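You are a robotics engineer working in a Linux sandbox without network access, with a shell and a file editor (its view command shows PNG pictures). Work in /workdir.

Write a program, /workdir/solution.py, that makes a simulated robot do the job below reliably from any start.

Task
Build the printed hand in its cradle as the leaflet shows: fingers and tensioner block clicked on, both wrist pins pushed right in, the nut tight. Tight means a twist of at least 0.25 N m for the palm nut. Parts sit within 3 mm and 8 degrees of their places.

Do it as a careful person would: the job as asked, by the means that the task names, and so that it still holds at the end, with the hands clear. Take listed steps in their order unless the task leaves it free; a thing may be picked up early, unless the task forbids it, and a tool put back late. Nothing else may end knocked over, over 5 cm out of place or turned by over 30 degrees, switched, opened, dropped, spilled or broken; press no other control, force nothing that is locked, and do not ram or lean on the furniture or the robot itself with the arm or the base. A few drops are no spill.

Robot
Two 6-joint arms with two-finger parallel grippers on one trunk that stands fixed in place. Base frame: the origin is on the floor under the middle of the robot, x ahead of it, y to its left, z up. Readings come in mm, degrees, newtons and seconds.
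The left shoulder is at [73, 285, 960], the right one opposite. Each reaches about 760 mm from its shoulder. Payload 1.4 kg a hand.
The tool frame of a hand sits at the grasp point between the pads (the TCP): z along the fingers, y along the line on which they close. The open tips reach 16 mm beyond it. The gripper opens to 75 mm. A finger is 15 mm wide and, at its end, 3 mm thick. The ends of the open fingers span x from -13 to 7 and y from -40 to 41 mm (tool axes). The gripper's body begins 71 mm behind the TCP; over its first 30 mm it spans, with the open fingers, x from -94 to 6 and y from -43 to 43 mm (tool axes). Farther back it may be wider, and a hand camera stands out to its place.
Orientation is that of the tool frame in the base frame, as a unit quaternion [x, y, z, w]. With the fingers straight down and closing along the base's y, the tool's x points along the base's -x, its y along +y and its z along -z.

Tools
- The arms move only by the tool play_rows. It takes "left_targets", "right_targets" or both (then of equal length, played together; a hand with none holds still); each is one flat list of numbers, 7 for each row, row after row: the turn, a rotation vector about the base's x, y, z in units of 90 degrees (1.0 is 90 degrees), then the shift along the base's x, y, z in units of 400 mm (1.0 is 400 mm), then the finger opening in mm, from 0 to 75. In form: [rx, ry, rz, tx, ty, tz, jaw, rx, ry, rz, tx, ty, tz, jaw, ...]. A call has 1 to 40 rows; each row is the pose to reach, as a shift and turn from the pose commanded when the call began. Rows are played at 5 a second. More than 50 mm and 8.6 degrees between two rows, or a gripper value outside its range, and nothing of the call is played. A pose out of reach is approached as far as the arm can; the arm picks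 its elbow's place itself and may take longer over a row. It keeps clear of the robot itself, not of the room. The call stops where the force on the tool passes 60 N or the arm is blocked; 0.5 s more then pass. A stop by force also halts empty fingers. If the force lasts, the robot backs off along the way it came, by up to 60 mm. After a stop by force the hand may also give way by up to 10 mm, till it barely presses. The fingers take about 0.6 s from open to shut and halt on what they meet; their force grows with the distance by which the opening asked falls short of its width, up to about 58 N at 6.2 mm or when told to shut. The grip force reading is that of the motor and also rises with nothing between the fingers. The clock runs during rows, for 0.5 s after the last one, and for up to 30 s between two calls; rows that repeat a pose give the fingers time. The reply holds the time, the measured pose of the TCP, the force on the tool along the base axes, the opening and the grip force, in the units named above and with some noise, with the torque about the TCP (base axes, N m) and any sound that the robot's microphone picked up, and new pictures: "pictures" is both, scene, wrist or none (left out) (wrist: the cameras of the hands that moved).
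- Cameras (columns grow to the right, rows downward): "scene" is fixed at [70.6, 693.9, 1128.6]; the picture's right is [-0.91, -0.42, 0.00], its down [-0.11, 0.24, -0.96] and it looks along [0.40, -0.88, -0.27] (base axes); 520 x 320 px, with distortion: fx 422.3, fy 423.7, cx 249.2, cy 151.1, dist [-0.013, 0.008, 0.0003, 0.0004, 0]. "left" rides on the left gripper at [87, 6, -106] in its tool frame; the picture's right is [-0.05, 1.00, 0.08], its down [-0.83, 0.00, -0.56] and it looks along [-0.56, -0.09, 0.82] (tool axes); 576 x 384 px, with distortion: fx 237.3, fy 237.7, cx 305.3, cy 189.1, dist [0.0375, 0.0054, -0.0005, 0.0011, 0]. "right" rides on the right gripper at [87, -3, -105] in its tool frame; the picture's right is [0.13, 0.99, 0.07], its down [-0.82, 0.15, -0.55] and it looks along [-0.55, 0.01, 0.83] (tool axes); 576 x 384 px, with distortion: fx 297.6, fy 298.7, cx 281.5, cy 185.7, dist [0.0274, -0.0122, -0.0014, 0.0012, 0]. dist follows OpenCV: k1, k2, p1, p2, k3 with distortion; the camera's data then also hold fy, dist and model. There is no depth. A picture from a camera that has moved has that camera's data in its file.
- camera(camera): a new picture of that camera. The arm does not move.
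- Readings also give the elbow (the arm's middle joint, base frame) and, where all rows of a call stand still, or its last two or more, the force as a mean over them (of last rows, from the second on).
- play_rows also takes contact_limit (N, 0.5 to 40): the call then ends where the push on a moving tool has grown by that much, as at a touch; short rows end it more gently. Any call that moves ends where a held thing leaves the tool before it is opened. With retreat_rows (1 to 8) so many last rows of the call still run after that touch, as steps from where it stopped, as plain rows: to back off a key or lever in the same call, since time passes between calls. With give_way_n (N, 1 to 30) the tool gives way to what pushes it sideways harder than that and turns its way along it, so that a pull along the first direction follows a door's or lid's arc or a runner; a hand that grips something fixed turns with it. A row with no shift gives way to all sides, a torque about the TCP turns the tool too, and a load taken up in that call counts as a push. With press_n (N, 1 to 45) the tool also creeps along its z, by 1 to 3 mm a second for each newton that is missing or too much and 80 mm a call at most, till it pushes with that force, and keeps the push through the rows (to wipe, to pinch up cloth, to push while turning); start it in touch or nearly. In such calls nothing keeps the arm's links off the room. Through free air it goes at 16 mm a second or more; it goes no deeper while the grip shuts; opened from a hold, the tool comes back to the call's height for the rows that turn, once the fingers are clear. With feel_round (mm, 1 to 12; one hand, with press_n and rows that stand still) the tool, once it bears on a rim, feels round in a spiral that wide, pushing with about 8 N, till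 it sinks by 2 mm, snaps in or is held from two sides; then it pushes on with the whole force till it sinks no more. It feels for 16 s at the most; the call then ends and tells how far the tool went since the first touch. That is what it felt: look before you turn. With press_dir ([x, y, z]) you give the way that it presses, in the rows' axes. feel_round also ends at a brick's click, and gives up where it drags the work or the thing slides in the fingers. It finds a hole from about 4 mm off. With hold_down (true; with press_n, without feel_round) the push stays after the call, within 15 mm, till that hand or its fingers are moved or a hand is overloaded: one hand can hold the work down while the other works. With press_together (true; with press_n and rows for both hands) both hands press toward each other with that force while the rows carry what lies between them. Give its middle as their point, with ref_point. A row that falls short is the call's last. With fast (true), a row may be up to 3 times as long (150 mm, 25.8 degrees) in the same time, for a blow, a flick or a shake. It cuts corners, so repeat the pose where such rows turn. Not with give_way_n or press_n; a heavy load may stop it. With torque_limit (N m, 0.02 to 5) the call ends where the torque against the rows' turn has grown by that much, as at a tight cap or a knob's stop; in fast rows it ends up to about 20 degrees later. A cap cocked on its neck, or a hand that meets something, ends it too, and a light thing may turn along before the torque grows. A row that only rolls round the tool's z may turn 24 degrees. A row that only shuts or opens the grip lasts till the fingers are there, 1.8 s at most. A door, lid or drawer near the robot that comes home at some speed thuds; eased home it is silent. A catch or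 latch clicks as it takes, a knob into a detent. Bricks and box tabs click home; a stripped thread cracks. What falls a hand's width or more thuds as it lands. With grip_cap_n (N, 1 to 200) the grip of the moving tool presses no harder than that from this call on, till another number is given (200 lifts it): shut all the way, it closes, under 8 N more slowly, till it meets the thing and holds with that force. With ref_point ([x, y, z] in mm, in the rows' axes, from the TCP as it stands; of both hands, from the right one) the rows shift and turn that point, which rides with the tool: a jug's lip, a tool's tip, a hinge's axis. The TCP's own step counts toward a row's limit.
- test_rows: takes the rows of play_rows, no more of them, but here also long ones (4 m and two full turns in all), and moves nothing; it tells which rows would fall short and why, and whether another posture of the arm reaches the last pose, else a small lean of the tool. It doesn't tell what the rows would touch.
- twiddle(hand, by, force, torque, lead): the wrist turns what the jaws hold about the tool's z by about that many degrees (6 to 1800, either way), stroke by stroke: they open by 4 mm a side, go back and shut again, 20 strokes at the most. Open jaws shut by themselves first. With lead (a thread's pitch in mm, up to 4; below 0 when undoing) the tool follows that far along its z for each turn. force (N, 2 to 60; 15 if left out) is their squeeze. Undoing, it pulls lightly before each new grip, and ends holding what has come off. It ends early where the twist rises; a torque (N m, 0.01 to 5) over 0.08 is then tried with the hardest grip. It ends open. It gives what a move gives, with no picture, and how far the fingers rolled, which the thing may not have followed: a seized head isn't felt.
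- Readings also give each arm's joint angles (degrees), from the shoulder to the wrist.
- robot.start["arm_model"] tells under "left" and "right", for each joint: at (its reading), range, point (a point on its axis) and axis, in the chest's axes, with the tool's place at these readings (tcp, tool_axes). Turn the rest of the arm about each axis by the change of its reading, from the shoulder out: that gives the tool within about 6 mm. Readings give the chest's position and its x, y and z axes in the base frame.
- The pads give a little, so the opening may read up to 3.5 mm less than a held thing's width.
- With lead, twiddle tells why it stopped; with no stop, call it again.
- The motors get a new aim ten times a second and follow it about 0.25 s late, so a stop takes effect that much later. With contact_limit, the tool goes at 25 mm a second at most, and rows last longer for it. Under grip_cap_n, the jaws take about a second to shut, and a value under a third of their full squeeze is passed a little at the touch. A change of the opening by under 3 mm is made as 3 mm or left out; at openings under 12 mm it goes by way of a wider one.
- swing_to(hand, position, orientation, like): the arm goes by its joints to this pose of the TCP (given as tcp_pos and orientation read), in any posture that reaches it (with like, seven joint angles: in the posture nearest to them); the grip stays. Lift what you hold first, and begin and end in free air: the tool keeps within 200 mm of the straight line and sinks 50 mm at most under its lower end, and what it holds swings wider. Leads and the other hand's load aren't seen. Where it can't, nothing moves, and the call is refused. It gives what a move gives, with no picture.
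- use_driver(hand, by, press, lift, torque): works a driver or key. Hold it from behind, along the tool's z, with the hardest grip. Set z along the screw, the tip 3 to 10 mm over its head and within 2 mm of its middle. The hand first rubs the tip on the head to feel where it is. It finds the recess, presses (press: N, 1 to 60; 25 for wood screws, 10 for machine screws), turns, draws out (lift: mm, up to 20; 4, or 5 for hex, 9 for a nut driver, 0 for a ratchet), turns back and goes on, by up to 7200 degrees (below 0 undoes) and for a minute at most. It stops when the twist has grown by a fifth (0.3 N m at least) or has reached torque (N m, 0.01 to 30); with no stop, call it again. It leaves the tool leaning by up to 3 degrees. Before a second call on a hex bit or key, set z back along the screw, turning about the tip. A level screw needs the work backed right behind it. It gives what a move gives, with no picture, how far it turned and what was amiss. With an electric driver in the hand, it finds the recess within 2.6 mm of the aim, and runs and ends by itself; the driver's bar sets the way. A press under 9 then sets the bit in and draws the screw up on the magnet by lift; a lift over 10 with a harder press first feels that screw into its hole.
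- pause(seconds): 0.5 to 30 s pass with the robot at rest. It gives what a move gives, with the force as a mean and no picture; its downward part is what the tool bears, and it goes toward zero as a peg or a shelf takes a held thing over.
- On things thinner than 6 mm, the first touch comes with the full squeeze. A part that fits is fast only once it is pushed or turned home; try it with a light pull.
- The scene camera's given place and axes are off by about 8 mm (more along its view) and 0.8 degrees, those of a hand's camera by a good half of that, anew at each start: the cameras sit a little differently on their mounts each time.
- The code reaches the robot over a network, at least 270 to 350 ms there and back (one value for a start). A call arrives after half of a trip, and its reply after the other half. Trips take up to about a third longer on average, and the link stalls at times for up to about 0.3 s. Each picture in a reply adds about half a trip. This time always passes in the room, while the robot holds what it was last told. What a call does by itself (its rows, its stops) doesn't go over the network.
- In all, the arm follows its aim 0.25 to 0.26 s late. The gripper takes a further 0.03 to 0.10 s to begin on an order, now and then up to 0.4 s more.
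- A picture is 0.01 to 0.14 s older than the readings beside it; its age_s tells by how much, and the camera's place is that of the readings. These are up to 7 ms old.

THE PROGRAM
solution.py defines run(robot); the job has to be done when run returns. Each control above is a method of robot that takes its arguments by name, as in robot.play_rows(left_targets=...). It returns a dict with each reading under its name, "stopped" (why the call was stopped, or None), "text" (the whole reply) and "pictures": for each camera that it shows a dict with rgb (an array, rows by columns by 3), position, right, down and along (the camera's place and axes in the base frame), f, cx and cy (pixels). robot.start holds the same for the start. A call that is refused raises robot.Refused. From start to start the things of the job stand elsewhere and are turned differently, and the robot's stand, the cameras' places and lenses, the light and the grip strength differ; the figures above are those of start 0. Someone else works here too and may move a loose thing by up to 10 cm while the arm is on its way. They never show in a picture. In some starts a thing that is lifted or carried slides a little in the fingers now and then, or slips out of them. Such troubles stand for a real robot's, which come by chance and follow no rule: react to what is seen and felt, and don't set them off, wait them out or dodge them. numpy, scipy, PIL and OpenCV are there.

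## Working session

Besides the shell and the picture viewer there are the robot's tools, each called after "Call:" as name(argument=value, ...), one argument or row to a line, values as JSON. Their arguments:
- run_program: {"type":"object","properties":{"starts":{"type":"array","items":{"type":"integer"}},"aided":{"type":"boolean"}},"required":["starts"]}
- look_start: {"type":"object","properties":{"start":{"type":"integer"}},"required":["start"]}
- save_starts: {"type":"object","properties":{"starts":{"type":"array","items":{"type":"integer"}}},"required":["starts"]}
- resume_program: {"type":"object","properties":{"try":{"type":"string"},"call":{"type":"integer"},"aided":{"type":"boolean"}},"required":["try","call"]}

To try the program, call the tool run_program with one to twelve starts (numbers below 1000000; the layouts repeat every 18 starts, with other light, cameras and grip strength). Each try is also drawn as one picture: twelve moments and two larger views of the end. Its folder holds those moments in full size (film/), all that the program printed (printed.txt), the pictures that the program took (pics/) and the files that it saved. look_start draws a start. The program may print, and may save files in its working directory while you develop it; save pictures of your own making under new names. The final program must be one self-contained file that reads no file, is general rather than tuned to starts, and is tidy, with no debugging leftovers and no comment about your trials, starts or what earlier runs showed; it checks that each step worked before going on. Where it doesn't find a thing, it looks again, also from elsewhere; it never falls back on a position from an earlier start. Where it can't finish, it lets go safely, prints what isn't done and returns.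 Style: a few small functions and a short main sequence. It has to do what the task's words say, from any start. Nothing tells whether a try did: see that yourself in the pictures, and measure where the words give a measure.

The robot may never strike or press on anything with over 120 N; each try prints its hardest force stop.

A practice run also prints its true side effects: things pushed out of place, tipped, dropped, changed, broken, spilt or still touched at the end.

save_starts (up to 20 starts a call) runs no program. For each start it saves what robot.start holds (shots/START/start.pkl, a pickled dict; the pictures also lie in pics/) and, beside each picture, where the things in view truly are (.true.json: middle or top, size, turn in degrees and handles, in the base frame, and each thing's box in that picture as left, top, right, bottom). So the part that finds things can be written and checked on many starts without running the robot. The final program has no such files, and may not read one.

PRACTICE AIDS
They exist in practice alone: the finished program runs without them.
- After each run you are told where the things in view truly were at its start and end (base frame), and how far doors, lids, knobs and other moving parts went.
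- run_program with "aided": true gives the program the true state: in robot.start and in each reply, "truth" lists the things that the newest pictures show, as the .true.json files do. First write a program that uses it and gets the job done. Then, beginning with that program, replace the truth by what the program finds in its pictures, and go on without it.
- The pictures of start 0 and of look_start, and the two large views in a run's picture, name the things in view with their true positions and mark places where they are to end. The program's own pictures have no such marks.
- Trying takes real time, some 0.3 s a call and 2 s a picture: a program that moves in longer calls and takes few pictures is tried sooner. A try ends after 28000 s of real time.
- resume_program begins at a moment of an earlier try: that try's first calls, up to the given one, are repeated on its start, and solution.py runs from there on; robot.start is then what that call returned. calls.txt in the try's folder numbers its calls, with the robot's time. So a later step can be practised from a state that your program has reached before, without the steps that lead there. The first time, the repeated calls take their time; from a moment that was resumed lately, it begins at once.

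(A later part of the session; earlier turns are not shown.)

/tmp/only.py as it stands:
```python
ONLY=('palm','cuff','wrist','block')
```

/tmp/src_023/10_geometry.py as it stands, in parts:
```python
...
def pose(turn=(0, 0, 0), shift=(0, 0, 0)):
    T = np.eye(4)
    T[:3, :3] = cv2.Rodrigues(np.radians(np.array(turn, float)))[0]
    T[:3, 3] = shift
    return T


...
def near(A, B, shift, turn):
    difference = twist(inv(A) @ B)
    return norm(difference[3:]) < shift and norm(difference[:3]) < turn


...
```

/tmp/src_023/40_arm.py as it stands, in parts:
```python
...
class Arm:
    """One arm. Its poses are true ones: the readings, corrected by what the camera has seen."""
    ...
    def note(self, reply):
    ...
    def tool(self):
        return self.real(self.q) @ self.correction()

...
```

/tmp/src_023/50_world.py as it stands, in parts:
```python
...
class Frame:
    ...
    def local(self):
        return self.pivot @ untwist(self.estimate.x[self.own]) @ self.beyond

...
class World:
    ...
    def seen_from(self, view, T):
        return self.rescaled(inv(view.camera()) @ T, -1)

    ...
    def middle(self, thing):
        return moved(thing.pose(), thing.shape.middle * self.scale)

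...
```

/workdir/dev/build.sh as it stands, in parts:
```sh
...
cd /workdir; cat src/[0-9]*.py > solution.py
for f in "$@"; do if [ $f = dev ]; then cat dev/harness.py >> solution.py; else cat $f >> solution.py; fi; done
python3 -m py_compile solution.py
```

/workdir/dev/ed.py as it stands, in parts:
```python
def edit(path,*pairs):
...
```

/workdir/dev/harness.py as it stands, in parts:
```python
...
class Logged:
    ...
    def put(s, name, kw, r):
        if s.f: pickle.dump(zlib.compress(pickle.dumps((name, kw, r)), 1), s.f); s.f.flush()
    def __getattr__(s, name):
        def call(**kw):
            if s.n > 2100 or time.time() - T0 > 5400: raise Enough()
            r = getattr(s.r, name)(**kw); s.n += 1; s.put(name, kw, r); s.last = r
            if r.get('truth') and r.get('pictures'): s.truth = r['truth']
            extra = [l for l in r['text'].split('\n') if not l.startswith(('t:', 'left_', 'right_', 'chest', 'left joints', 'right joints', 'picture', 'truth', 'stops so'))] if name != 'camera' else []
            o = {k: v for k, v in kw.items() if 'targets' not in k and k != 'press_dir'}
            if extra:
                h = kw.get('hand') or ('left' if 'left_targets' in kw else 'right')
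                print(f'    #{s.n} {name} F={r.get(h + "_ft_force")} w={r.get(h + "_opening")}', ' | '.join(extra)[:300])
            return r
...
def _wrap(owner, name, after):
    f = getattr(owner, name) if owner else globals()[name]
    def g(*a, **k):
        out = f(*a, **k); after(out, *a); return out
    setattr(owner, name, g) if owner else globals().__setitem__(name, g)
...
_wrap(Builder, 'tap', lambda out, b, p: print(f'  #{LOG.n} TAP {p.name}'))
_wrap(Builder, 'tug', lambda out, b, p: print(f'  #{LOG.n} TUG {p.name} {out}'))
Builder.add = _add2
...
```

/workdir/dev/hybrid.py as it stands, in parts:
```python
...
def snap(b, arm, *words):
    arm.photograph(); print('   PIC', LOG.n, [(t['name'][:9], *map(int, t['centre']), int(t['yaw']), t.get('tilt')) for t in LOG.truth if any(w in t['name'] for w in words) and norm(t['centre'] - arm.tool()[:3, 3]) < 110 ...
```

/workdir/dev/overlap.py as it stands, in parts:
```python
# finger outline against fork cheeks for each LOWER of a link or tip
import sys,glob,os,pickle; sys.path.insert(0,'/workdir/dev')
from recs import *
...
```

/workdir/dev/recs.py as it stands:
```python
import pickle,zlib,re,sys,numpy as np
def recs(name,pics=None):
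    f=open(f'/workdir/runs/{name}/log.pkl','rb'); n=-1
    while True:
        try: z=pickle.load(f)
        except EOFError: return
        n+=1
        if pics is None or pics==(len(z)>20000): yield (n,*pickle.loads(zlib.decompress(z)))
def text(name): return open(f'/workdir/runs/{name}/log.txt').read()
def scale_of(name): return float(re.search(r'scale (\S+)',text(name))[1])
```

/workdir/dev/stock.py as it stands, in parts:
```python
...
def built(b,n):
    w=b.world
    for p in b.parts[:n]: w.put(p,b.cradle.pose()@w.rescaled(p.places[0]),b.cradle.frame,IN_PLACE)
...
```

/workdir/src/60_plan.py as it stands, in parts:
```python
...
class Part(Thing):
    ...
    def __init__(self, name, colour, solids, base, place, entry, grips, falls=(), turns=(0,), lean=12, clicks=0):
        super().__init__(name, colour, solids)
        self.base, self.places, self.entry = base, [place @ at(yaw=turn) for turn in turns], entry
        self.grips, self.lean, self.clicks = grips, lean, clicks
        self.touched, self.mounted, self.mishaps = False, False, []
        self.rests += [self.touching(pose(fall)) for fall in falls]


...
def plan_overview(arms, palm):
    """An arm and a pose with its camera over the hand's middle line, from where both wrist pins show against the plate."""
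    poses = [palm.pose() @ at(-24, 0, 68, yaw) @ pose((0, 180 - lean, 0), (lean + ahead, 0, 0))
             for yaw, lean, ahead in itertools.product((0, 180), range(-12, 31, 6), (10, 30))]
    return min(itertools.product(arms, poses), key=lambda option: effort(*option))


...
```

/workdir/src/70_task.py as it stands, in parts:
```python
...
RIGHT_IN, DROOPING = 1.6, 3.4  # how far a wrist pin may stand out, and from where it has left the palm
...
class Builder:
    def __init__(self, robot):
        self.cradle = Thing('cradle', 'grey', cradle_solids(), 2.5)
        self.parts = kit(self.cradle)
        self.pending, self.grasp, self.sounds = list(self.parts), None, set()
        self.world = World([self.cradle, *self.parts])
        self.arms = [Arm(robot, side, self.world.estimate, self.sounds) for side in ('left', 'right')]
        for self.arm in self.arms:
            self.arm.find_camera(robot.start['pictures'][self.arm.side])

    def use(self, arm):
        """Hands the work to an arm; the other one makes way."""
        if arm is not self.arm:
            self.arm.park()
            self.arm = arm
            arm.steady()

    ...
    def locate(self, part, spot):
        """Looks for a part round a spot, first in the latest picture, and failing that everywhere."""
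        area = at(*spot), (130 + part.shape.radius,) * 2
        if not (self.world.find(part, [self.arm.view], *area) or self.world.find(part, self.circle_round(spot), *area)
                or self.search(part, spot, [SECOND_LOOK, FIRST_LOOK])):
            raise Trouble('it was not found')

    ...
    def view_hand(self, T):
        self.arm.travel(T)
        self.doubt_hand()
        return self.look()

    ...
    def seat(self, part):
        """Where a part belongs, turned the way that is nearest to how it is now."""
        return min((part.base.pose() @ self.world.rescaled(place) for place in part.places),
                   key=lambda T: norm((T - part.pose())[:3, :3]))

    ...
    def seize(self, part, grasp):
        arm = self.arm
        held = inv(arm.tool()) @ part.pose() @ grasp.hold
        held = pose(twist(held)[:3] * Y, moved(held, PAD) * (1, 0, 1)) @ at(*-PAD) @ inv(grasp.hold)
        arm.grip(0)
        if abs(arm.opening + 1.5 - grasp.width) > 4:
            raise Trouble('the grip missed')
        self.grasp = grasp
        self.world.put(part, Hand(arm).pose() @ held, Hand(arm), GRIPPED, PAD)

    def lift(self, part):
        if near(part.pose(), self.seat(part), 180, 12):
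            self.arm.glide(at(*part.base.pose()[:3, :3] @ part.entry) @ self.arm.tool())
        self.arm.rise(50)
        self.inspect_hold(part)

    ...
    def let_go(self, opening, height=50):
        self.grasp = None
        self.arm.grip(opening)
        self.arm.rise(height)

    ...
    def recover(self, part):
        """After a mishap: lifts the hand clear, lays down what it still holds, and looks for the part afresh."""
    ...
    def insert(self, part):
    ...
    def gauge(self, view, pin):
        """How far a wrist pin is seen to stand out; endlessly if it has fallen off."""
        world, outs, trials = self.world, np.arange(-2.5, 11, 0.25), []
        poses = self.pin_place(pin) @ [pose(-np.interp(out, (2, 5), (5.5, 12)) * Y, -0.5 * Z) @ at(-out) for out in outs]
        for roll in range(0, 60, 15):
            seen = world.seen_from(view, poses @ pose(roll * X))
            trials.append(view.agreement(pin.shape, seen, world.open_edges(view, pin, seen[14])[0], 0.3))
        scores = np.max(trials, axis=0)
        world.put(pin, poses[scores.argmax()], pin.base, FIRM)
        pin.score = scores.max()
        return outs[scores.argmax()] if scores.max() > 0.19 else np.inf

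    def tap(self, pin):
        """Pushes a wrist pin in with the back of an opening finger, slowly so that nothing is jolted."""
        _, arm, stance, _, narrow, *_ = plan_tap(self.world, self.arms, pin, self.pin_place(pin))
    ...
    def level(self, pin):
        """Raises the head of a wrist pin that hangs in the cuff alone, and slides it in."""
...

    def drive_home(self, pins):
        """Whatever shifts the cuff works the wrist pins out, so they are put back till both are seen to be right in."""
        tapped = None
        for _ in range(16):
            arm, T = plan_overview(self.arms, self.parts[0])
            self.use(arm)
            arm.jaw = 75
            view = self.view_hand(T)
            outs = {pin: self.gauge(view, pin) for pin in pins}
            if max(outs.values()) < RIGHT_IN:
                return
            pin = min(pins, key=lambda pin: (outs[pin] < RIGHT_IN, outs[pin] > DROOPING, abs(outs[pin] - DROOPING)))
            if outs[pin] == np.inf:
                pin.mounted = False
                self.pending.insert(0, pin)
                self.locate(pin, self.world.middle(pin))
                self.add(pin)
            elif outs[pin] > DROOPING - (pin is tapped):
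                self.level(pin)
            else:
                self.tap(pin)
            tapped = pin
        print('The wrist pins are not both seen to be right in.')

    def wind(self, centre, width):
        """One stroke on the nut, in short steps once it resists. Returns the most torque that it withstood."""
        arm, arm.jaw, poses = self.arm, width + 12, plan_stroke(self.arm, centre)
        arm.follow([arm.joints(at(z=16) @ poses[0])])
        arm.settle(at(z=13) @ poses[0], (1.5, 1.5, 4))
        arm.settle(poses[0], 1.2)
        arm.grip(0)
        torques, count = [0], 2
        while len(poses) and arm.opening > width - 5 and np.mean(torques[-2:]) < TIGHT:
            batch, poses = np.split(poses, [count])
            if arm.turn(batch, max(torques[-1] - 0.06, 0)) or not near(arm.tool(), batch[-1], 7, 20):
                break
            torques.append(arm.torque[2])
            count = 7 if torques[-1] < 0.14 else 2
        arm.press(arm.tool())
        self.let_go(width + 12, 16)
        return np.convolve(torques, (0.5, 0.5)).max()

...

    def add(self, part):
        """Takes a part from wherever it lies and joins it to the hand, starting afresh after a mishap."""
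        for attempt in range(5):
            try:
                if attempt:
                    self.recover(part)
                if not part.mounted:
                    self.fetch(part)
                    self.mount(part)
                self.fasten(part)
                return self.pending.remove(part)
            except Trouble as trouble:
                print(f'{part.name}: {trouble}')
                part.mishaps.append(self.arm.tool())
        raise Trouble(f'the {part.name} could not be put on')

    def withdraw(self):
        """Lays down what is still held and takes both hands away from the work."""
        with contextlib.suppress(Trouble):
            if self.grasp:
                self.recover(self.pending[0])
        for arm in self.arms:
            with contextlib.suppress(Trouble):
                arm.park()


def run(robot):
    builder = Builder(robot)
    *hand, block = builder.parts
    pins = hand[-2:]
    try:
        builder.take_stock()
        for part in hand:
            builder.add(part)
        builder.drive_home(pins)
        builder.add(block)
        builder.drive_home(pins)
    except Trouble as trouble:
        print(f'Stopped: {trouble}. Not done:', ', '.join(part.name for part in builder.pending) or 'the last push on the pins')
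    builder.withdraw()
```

```bash
cd /workdir && cat > /tmp/e1.py <<'E'
import sys; sys.path.insert(0,'/workdir/dev')
from ed import edit
edit('src/70_task.py',
('''        if near(part.pose(), self.seat(part), 180, 12):''', '''        if near(self.arm.tool() @ part.frame.local(), self.seat(part), 14, 180):'''),
(("    def drive_home(self, pins):", "    def wind("),
'''    def push_in(self, pin, out):
        if out == np.inf:
            pin.mounted = False
            self.locate(pin, self.world.middle(pin))
            self.add(pin)
        elif out > DROOPING:
            self.level(pin)
        else:
            self.tap(pin)

    def drive_home(self, pins):
        """Whatever shifts the cuff works the wrist pins out, so they are put back till both are seen to be right in."""
        pin = None
        for _ in range(16):
            arm, T = plan_overview(self.arms, self.parts[0])
            self.use(arm)
            arm.jaw = 75
            view = self.view_hand(T)
            outs = {pin: self.gauge(view, pin) for pin in pins}
            wanting = [pin for pin in pins if not pin.done and len(pin.mishaps) < 4]
            if not wanting:
                return
            last, pin = pin, min(wanting, key=lambda pin: (outs[pin] > DROOPING, abs(outs[pin] - DROOPING)))
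            try:
                self.push_in(pin, outs[pin] + (pin is last))
            except Trouble as trouble:
                self.note(pin, trouble)
                self.let_go(self.arm.opening + 8)

'''),
("        pin.score = scores.max()\n        return outs[scores.argmax()] if scores.max() > 0.19 else np.inf\n",
 "        pin.score = scores.max()\n        out = outs[scores.argmax()] if scores.max() > 0.19 else np.inf\n        pin.done = out < RIGHT_IN\n        return out\n"),
('''    def add(self, part):''', '''    def note(self, part, trouble):
        print(f'{part.name}: {trouble}')
        part.mishaps.append(self.arm.tool())

    def add(self, part):'''),
('''                return self.pending.remove(part)
            except Trouble as trouble:
                print(f'{part.name}: {trouble}')
                part.mishaps.append(self.arm.tool())
''', '''                part.done = True
                return
            except Trouble as trouble:
                self.note(part, trouble)
'''),
("self.pending, self.grasp, self.sounds = list(self.parts), None, set()", "self.held, self.grasp, self.sounds = None, None, set()"),
("        self.grasp = grasp\n        self.world.put(part, Hand", "        self.held, self.grasp = part, grasp\n        self.world.put(part, Hand"),
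("self.recover(self.pending[0])", "self.recover(self.held)"),
(("        print(f'Stopped: {trouble}. Not done:'", None), '''        print(f'Stopped: {trouble}.')
    builder.withdraw()
    undone = [part.name for part in builder.parts if not part.done]
    print('Not done: ' + ', '.join(undone) if undone else 'The hand is built.')
'''))
edit('src/60_plan.py', ("self.touched, self.mounted, self.mishaps = False, False, []", "self.touched, self.mounted, self.done, self.mishaps = False, False, False, []"))
edit('dev/harness.py', ("_wrap(Builder, 'tug',", "_wrap(Builder, 'level', lambda out, b, p: print(f'  #{LOG.n} LEVEL {p.name}'))\n_wrap(Builder, 'tug',"),
("s.n > 2100 or", "s.n > (900 if ONLY else 2300) or"))
E
python3 /tmp/e1.py
cat > /tmp/x.py <<'E'
RESUME=[('023_start50',216),('023_start47',286),('023_start52',264)]
_creep=Arm.creep
def creep2(arm,T,offset):
    if LOG.r.live: snap(B,arm,'pin','cuff')
    _creep(arm,T,offset)
    if LOG.r.live: snap(B,arm,'pin','cuff')
Arm.creep=creep2
def experiment(b):
    b.drive_home(b.parts[15:17]); b.add(b.parts[17]); b.drive_home(b.parts[15:17])
E
grep -n "GAUGE\|TAP" runs/023_start52/log.txt | head -4 | cut -c1-80; dev/build.sh dev /tmp/only.py dev/hybrid.py /tmp/x.py
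```

```text
61:  #265 GAUGE first wrist pin 4.0 e=0.51 cuff [-0.2 0.2 -0.4 -0.1 -0.2 0.2] | 
62:  #265 GAUGE second wrist pin 0.8 e=0.48 cuff [-0.2 0.2 -0.4 -0.1 -0.2 0.2] |
73:  #298 GAUGE first wrist pin -0.5 e=0.30 cuff [0.1 0.1 -1.0 -1.1 0.5 -0.1] | 
74:  #298 GAUGE second wrist pin inf e=-0.00 cuff [0.1 0.1 -1.0 -1.1 0.5 -0.1] |
```

```bash
cd /workdir && ls runs/023_start50 runs/024_start50; sed -n 1,3p runs/023_start50/calls.txt | cut -c1-200; sed -n 214,219p runs/023_start50/calls.txt | cut -c1-100
```

```text
runs/023_start50:
calls.txt
film
film.png
log.pkl
log.txt
pics
printed.txt
solution.py

runs/024_start50:
calls.txt
film
film.png
log.pkl
log.txt
pics
printed.txt
solution.py
1 4.0 s play_rows
2 7.3 s play_rows
3 8.3 s swing_to
214 366.1 s play_rows
215 366.4 s camera
216 371.6 s play_rows
217 371.9 s camera
218 376.9 s play_rows
219 377.3 s camera
```

Call:
resume_program(
  try="023_start50",
  call=216,
  aided=true,
)

```text
start 50: the program ran to its end; ended at 620 s after 149 calls; force stops 0; side effects: none; picture: runs/025_start50/film.png
truly, at the start (base frame, mm): printed palm middle [709.0, 534.0, 758.0], turned -54.0 degrees; tendon bar middle [630.0, 581.0, 747.0], turned 151.0 degrees; palm cover middle [540.0, 446.0, 745.0], turned 25.0 degrees; forearm cuff middle [392.0, 460.0, 765.0], turned -19.0 degrees; wrist pin middle [443.0, 0.0, 748.0], turned 60.0 degrees; wrist pin middle [433.0, 121.0, 749.0], turned 95.0 degrees; thumb link middle [500.0, 375.0, 749.0], turned -122.0 degrees; thumb tip middle [617.0, 308.0, 749.0], turned 133.0 degrees; finger link middle [609.0, -66.0, 749.0], turned 20.0 degrees; finger tip middle [291.0, -87.0, 749.0], turned 145.0 degrees; finger link middle [455.0, -94.0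, 749.0], turned 138.0 degrees; finger tip middle [300.0, 325.0, 749.0], turned 116.0 degrees; finger link middle [315.0, -201.0, 749.0], turned -106.0 degrees; finger tip middle [420.0, 574.0, 749.0], turned -95.0 degrees; finger link middle [271.0, -14.0, 749.0], turned 56.0 degrees; finger tip middle [601.0, -203.0, 749.0], turned -58.0 degrees
truly, at the end (base frame, mm): printed palm middle [481.0, 220.0, 777.0], turned -92.0 degrees; tendon bar middle [630.0, 581.0, 747.0], turned 151.0 degrees; palm cover middle [540.0, 446.0, 745.0], turned 25.0 degrees; forearm cuff middle [396.0, 214.0, 784.0], turned -92.0 degrees; wrist pin middle [436.0, 176.0, 772.0], turned -23.0 degrees; wrist pin middle [438.0, 248.0, 772.0], turned -26.0 degrees; thumb link middle [500.0, 375.0, 749.0], turned -122.0 degrees; thumb tip middle [617.0, 308.0, 749.0], turned 133.0 degrees; finger link middle [609.0, -66.0, 749.0], turned 20.0 degrees; finger tip middle [291.0, -87.0, 749.0], turned 145.0 degrees; finger link middle [455.0, -94.0, 749.0], turned 138.0 degrees; finger tip middle [300.0, 325.0, 749.0], turned 116.0 degrees; finger link middle [315.0, -201.0, 749.0], turned -106.0 degrees; finger tip middle [420.0, 574.0, 749.0], turned -95.0 degrees; finger link middle [271.0, -14.0, 749.0], turned 56.0 degrees; palm nut middle [290.0, 89.0, 747.0], turned -77.0 degrees
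```

```bash
cd /workdir; sed -n '/LIVE/,$p' runs/025_start50/log.txt | grep -v " hold " | cut -c1-190
```

```text
LIVE
  #218 GAUGE first wrist pin 5.0 e=0.57 cuff [-0.6 0.2 -0.0 0.4 -0.2 0.3] | true [-0.0 -0.3 -0.9] -43 103
  #218 GAUGE second wrist pin 3.2 e=0.33 cuff [-0.6 0.2 -0.0 0.4 -0.2 0.3] | true [0.6 -0.2 -1.0] -91 97
  #229 TAP second wrist pin
  #231 GAUGE first wrist pin 5.5 e=0.49 cuff [-0.4 -0.2 -1.0 0.6 0.4 0.2] | true [-1.0 0.4 -0.5] -44 103
  #231 GAUGE second wrist pin 1.0 e=0.36 cuff [-0.4 -0.2 -1.0 0.6 0.4 0.2] | true [0.7 0.1 -0.3] -51 96
  #233 confirm True e=0.39 c=0.88 lat 1.3 ray 2.7 rot 2.0 | true [0.5 0.3 -0.8] -44 103
  #237 confirm True e=0.46 c=0.97 lat 0.4 ray 4.4 rot 3.0 | true [0.1 0.4 -0.6] -44 103
   PIC 242 [('forearm c', 395, 213, 785, -93, 0), ('wrist pin', 434, 168, 773, -10, 92), ('wrist pin', 438, 247, 772, -44, 96)]
   PIC 246 [('forearm c', 395, 214, 784, -92, 0), ('wrist pin', 434, 178, 772, -10, 92), ('wrist pin', 437, 248, 772, -37, 96)]
  #250 LEVEL first wrist pin
  #252 GAUGE first wrist pin -0.2 e=0.45 cuff [-0.4 -0.3 -0.4 0.8 0.7 0.1] | true [0.2 0.2 -0.7] -24 96
  #252 GAUGE second wrist pin 2.0 e=0.52 cuff [-0.4 -0.3 -0.4 0.8 0.7 0.1] | true [-0.4 -0.3 -0.2] -36 96
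  #264 TAP second wrist pin
  #266 GAUGE first wrist pin 0.8 e=0.49 cuff [-0.4 -0.1 -0.8 0.5 0.2 0.1] | true [-1.0 -0.3 -0.5] -28 96
  #266 GAUGE second wrist pin -0.5 e=0.43 cuff [-0.4 -0.1 -0.8 0.5 0.2 0.1] | true [-0.2 -0.4 -0.4] -24 96
#266 t=59 PLAN tensioner block at [563 96 741 48 2] left cost 7 w 25 lean 30  
  #268 confirm True e=0.63 c=0.49 lat 0.6 ray 0.7 rot 1.7 
  #273 confirm True e=0.55 c=0.31 lat 0.5 ray -2.1 rot 1.5 | true [-0.9 -1.1 -1.1] -42 0
   PIC 293 [('forearm c', 396, 212, 784, -92, 0), ('wrist pin', 436, 175, 772, -21, 96), ('wrist pin', 438, 246, 772, -28, 96)]
   PIC 298 [('forearm c', 397, 212, 784, -92, 0), ('wrist pin', 437, 173, 771, -17, 96), ('wrist pin', 440, 248, 772, -30, 96)]
  #299 LOWER tensioner block [0.4 -0.0 0.1 0.4 -0.1 1.7] base [0.2 -0.1 -0.3 1.0 0.3 0.2]
  #304 RESULT tensioner block e=0.81 c=0.34 lat 4.6 ray -1.2 rot 1.1 [-0.1 0.3 0.4 2.6 -0.1 0.2] 
  #304 BRIDGE left [9] [-15 25 95 51 -4 -12]
   PIC 310 [('forearm c', 397, 212, 784, -92, 0), ('wrist pin', 437, 173, 771, -17, 96), ('wrist pin', 440, 248, 772, -31, 96)]
   PIC 314 [('forearm c', 397, 212, 784, -92, 0), ('wrist pin', 437, 173, 771, -17, 96), ('wrist pin', 440, 248, 772, -31, 96)]
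      #315 press 12 [0 0 12] [-0.07 0.07 -0.03] [-0.6 0.6 0.1 0.0 -0.3 0.4]
      #316 press 22 [1 1 18] [-0.05 0.10 0.00] [-0.3 0.0 0.1 0.8 0.1 1.3]
      #317 press 32 [-0 1 26] [-0.11 0.10 0.01] [-0.3 0.1 0.1 2.2 -0.4 2.6]
      #318 press 42 [-1 1 32] [-0.13 0.02 -0.01] [-0.7 1.3 0.1 6.4 1.2 6.9]
    #319 play_rows F=[0.2, 0.7, 39.9] w=9.8 heard: snap
      #319 press 52 [0 1 40] [-0.23 0.06 -0.02] [-0.8 1.4 0.1 6.7 1.1 8.3] SNAP
  #321 FAST tensioner block True real=206
  #323 GAUGE first wrist pin 2.5 e=0.35 cuff [-0.2 0.1 -0.6 0.9 -0.1 0.3] | true [1.9 -1.0 -1.3] -17 96
  #323 GAUGE second wrist pin 1.8 e=0.28 cuff [-0.2 0.1 -0.6 0.9 -0.1 0.3] | true [2.2 -0.0 -0.3] -31 96
  #334 TAP first wrist pin
  #336 GAUGE first wrist pin 1.0 e=0.33 cuff [0.0 0.3 -0.5 0.9 0.6 0.3] | true [1.1 -0.6 -0.3] -19 97
  #336 GAUGE second wrist pin 2.2 e=0.25 cuff [0.0 0.3 -0.5 0.9 0.6 0.3] | true [1.2 0.3 -1.4] -33 97
  #349 TAP second wrist pin
  #351 GAUGE first wrist pin 2.5 e=0.61 cuff [-0.1 -0.3 -1.1 1.4 0.2 0.2] | true [-0.1 -0.7 -1.2] -25 97
  #351 GAUGE second wrist pin 0.0 e=0.30 cuff [-0.1 -0.3 -1.1 1.4 0.2 0.2] | true [1.3 -0.1 -0.4] -29 96
  #363 TAP first wrist pin
  #365 GAUGE first wrist pin 0.8 e=0.43 cuff [-0.3 -0.4 -0.1 1.4 0.4 0.2] | true [1.1 -0.0 -0.2] -23 97
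  #365 GAUGE second wrist pin 1.5 e=0.46 cuff [-0.3 -0.4 -0.1 1.4 0.4 0.2] | true [0.1 -0.1 -0.1] -26 96
```

```bash
cd /workdir && cat > /tmp/p3.py <<'E'
import sys; sys.path.insert(0,'/workdir/dev')
from recs import *
for n,nm,kw,r in recs('025_start50',True):
    if n in (266,365):
        for t in r['truth']:
            if t['name'].split()[-1] in ('pin','cuff','palm'): print(n,{k:(np.round(v,2).tolist() if isinstance(v,np.ndarray) else v) for k,v in t.items()})
E
python3 /tmp/p3.py; python3 dev/pics.py 025_start50 266 365 -c 2 -s 1.6
```

```text
266 {'name': 'printed palm', 'centre': [481.0, 220.0, 777.0], 'size': [108.0, 106.0, 34.0], 'yaw': -92.0, 'tilt': 0, 'foot_top_z': [760.0, 794.0]}
266 {'name': 'forearm cuff', 'centre': [395.0, 213.0, 784.0], 'size': [72.0, 99.0, 49.0], 'yaw': -93.0, 'tilt': 0, 'foot_top_z': [760.0, 809.0]}
266 {'name': 'wrist pin', 'centre': [434.0, 175.0, 772.0], 'size': [15.0, 18.0, 25.0], 'yaw': -28.0, 'tilt': 96, 'foot_top_z': [761.0, 783.0]}
266 {'name': 'wrist pin', 'centre': [437.0, 245.0, 772.0], 'size': [15.0, 18.0, 25.0], 'yaw': -24.0, 'tilt': 96, 'foot_top_z': [761.0, 783.0]}
365 {'name': 'printed palm', 'centre': [481.0, 220.0, 777.0], 'size': [108.0, 106.0, 34.0], 'yaw': -92.0, 'tilt': 0, 'foot_top_z': [760.0, 794.0]}
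365 {'name': 'forearm cuff', 'centre': [396.0, 214.0, 784.0], 'size': [72.0, 99.0, 49.0], 'yaw': -92.0, 'tilt': 0, 'foot_top_z': [760.0, 809.0]}
365 {'name': 'wrist pin', 'centre': [436.0, 176.0, 772.0], 'size': [15.0, 18.0, 25.0], 'yaw': -23.0, 'tilt': 97, 'foot_top_z': [760.0, 783.0]}
365 {'name': 'wrist pin', 'centre': [438.0, 248.0, 772.0], 'size': [15.0, 18.0, 25.0], 'yaw': -26.0, 'tilt': 96, 'foot_top_z': [761.0, 783.0]}
2 (614, 1844, 3)
```

View /workdir/v/a.png

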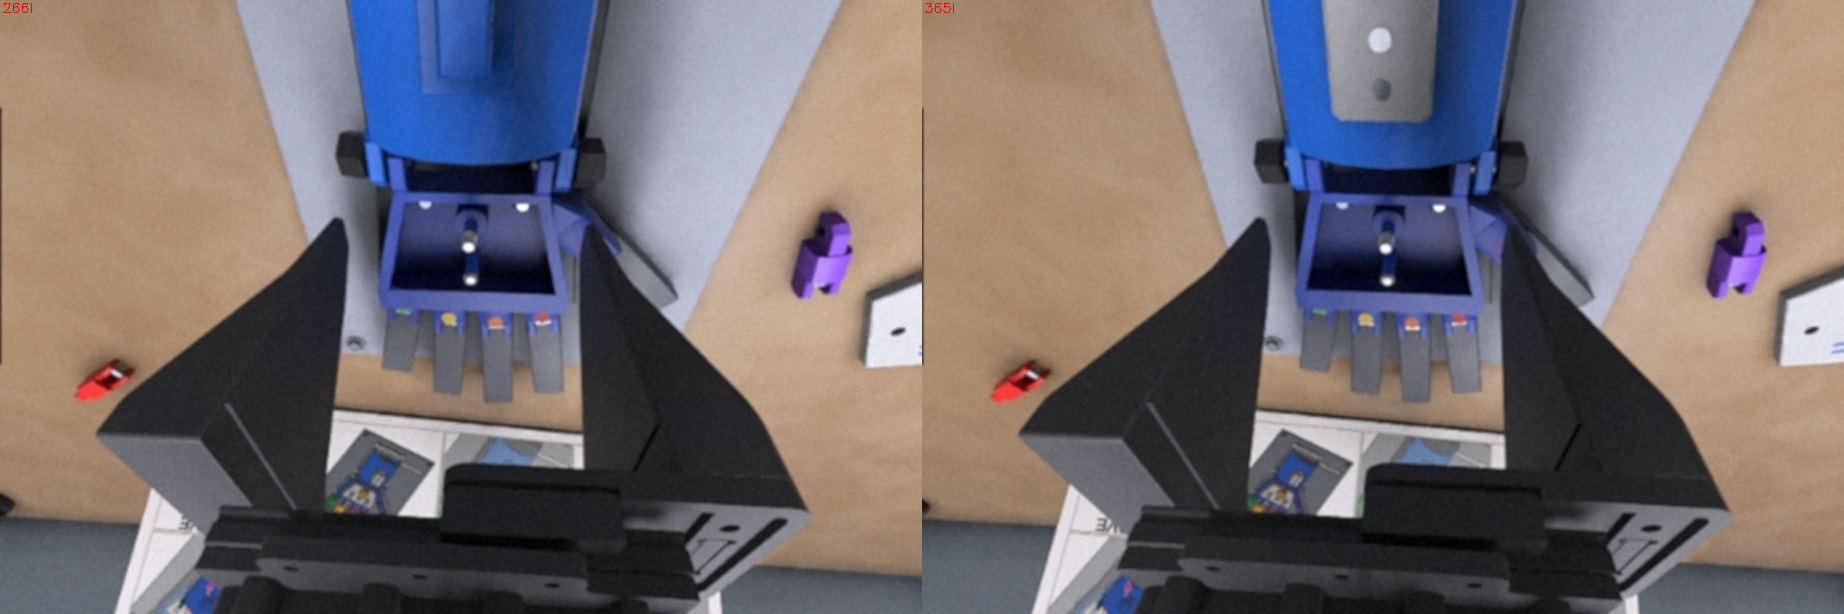

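```bash
cd /workdir && cat dev/replay.py; cat dev/build.sh; grep -n "def agreement" -A14 src/30_picture.py; grep -n "def fit" -A32 src/30_picture.py
```

```text
# offline replay of a logged run with the current solution.py (dev build). b=replay('008_start18', 38) stops before call 39.
import sys,pickle,json,zlib
exec(compile(open('/workdir/solution.py').read(),'solution.py','exec'))
class Stop(BaseException): pass
def records(name):
    f=open(f'/workdir/runs/{name}/log.pkl','rb')
    while True:
        try: yield pickle.loads(zlib.decompress(pickle.load(f)))
        except EOFError: return
class Replay:
    replay=1
    class Refused(Exception): pass
    def __init__(s,name,last): s.it=records(name); s.start=next(s.it)[2]; s.n=0; s.last=last
    nxt=None; prev=None
    def peek(s):
        if s.nxt is None:
            try: s.nxt=next(s.it)
            except StopIteration: raise Stop()
        return s.nxt
    def take(s):
        out=s.peek(); s.nxt=None; s.n+=1; LOG.n=s.n-1
        if s.n>s.last: raise Stop()
        if out[0]!='camera': s.prev=out[2]
        return out[2]
    def __getattr__(s,name):
        def call(**kw):
            if name=='camera':
                while s.peek()[0]!='camera': B.arm.note(s.take())
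                return s.take()
            nm,k,r=s.peek()
            if 'grip_cap_n' in kw:
                while nm=='play_rows' and 'grip_cap_n' not in k: B.arm.note(s.take()); nm,k,r=s.peek()
            if nm==name and ('grip_cap_n' in k)==('grip_cap_n' in kw): return s.take()
            LOG.n=s.n-1
            return {**(s.prev or s.start),'stopped':None}
        return call
_init=Builder.__init__
def _init2(b,r): globals()['B']=b; _init(b,r)
Builder.__init__=_init2
_plan0=plan
def replay(name,last=10**9):
    import re
    R={int(m[0]):list(map(float,m[1].split())) for m in re.findall(r'#(\d+) t=\d+ PLAN.*relay \[(.*)\]',open(f'/workdir/runs/{name}/log.txt').read())}
    def plan2(*a):
        g,relay=_plan0(*a); r=R.get(LOG.n)
        if relay is not None and r and norm(relay[:2,3]-r[:2])>3: relay=at(*r[:2],0,r[3]-yaw_of(relay))@at(*-relay[:2,3])@relay
        return g,relay
    globals()['plan']=plan2
    try: run(Replay(name,last))
    except Stop: pass
    return B
def overlay(w,view,things=None,k=2,crop=None,poses=None):
    im=cv2.resize(view.rgb.astype(np.uint8),None,fx=k,fy=k,interpolation=cv2.INTER_CUBIC)
    for t in things or w.things:
        if t.frame:
            seen=w.seen_from(view,t.pose()); idx,_=w.open_edges(view,t,seen)
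            for u,v in (view.pixels(moved(seen,t.shape.points[idx]))+.5)*k-.5: im[min(int(round(v)),im.shape[0]-1),min(int(round(u)),im.shape[1]-1)]=(0,255,255)
    return im if crop is None else im[crop[1]*k:crop[3]*k,crop[0]*k:crop[2]*k]
def show(ims,cols=2,out='/workdir/v/a.png'):
    ims=list(ims); h=max(i.shape[0] for i in ims); w=max(i.shape[1] for i in ims)
    S=np.zeros((h*((len(ims)+cols-1)//cols),w*min(cols,len(ims)),3),np.uint8)
    for i,im in enumerate(ims): S[i//cols*h:i//cols*h+im.shape[0],i%cols*w:i%cols*w+im.shape[1]]=im
    cv2.imwrite(out,S[...,::-1])
#!/bin/bash
cd /workdir; cat src/[0-9]*.py > solution.py
for f in "$@"; do if [ $f = dev ]; then cat dev/harness.py >> solution.py; else cat $f >> solution.py; fi; done
python3 -m py_compile solution.py
65:    def agreement(self, shape, poses, index, blur):
66-        """How well the given edge points lie on edges of like direction, for many poses."""
67-        points, tangents, scores = shape.points[index].T, shape.tangents[index].T, []
68-        ends = np.float32(np.insert([[points], [points + tangents]], 3, 1, axis=2))
69-        for batch in np.array_split(np.float32(self.K @ np.asarray(poses)[:, :3]), len(poses) // 200 + 1):
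70-            seen = batch @ ends
71-            column, row = np.moveaxis(seen[:, :, :2], 2, 0) / np.maximum(seen[:, :, 2], 1)
72-            u, v = column[1] - column[0], row[1] - row[0]
73-            found = cv2.remap(self.grain(blur), column[0], row[0], cv2.INTER_LINEAR)
74-            scores.append(((found[..., 0] * (v * v - u * u) - found[..., 1] * (2 * u * v)) / (u * u + v * v + 1e-9)).mean(1))
75-        return np.concatenate(scores) / 10000
76-
77-    def unexplained(self, shape, T, centre, count=72):
78-        """How much of the picture around a point a shaded drawing of the shape at pose T leaves unexplained."""
79-        step = 2.3 * shape.radius / centre[2] * self.K[0, 0] / count
90:    def fit(self, shape, guess, index, spread):
91-        """The pose that lays the given edge points on the picture's edges, and the weight of its six numbers."""
92-        T, prior = guess, np.diag(np.array(spread, float) ** -2)
93-        for reach in (4, 3, 3, 2, 2, 2, 1.5, 1.5):
94-            points, pixels, across = self.outline(shape, T, index)
95-            offset, clear = self.nearest_edges(pixels, across, reach)
96-            pull = across * np.diag(self.K)[:2] / points[:, 2:]
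97-            pull = np.c_[pull, -(pull * points[:, :2]).sum(1) / points[:, 2]] @ T[:3, :3]
98-            slopes = np.c_[np.radians(np.cross(shape.points[index], pull)), pull]
99-            noise = 0.35 * reach
100-            weight = 0.25 * clear * shape.share[index] * self.shows(pixels) / (noise + offset ** 2 / noise) ** 2
101-            firmness = slopes.T * weight @ slopes
102-            step = np.linalg.solve(firmness + prior, slopes.T * weight @ offset - prior @ twist(inv(guess) @ T))
103-            T = T @ untwist(1.3 * step)
104-        return T, firmness
105-
106-
```

```bash
cd /workdir && cat > /tmp/x2.py <<'E'
def _dump(out, b, v, p):
    w = b.world
    if LOG.f:
        with open('gauges.pkl', 'ab') as f:
            pickle.dump((LOG.n, p.name, out, w.scale, [w.seen_from(v, t.pose()) for t in (b.cradle, b.parts[0], b.parts[14], p)], v.free), f)
_wrap(Builder, 'gauge', _dump)
E
dev/build.sh dev /tmp/only.py /tmp/x2.py; rm -rf /tmp/src_026; cp -r src /tmp/src_026
```

```text
(no output)
```

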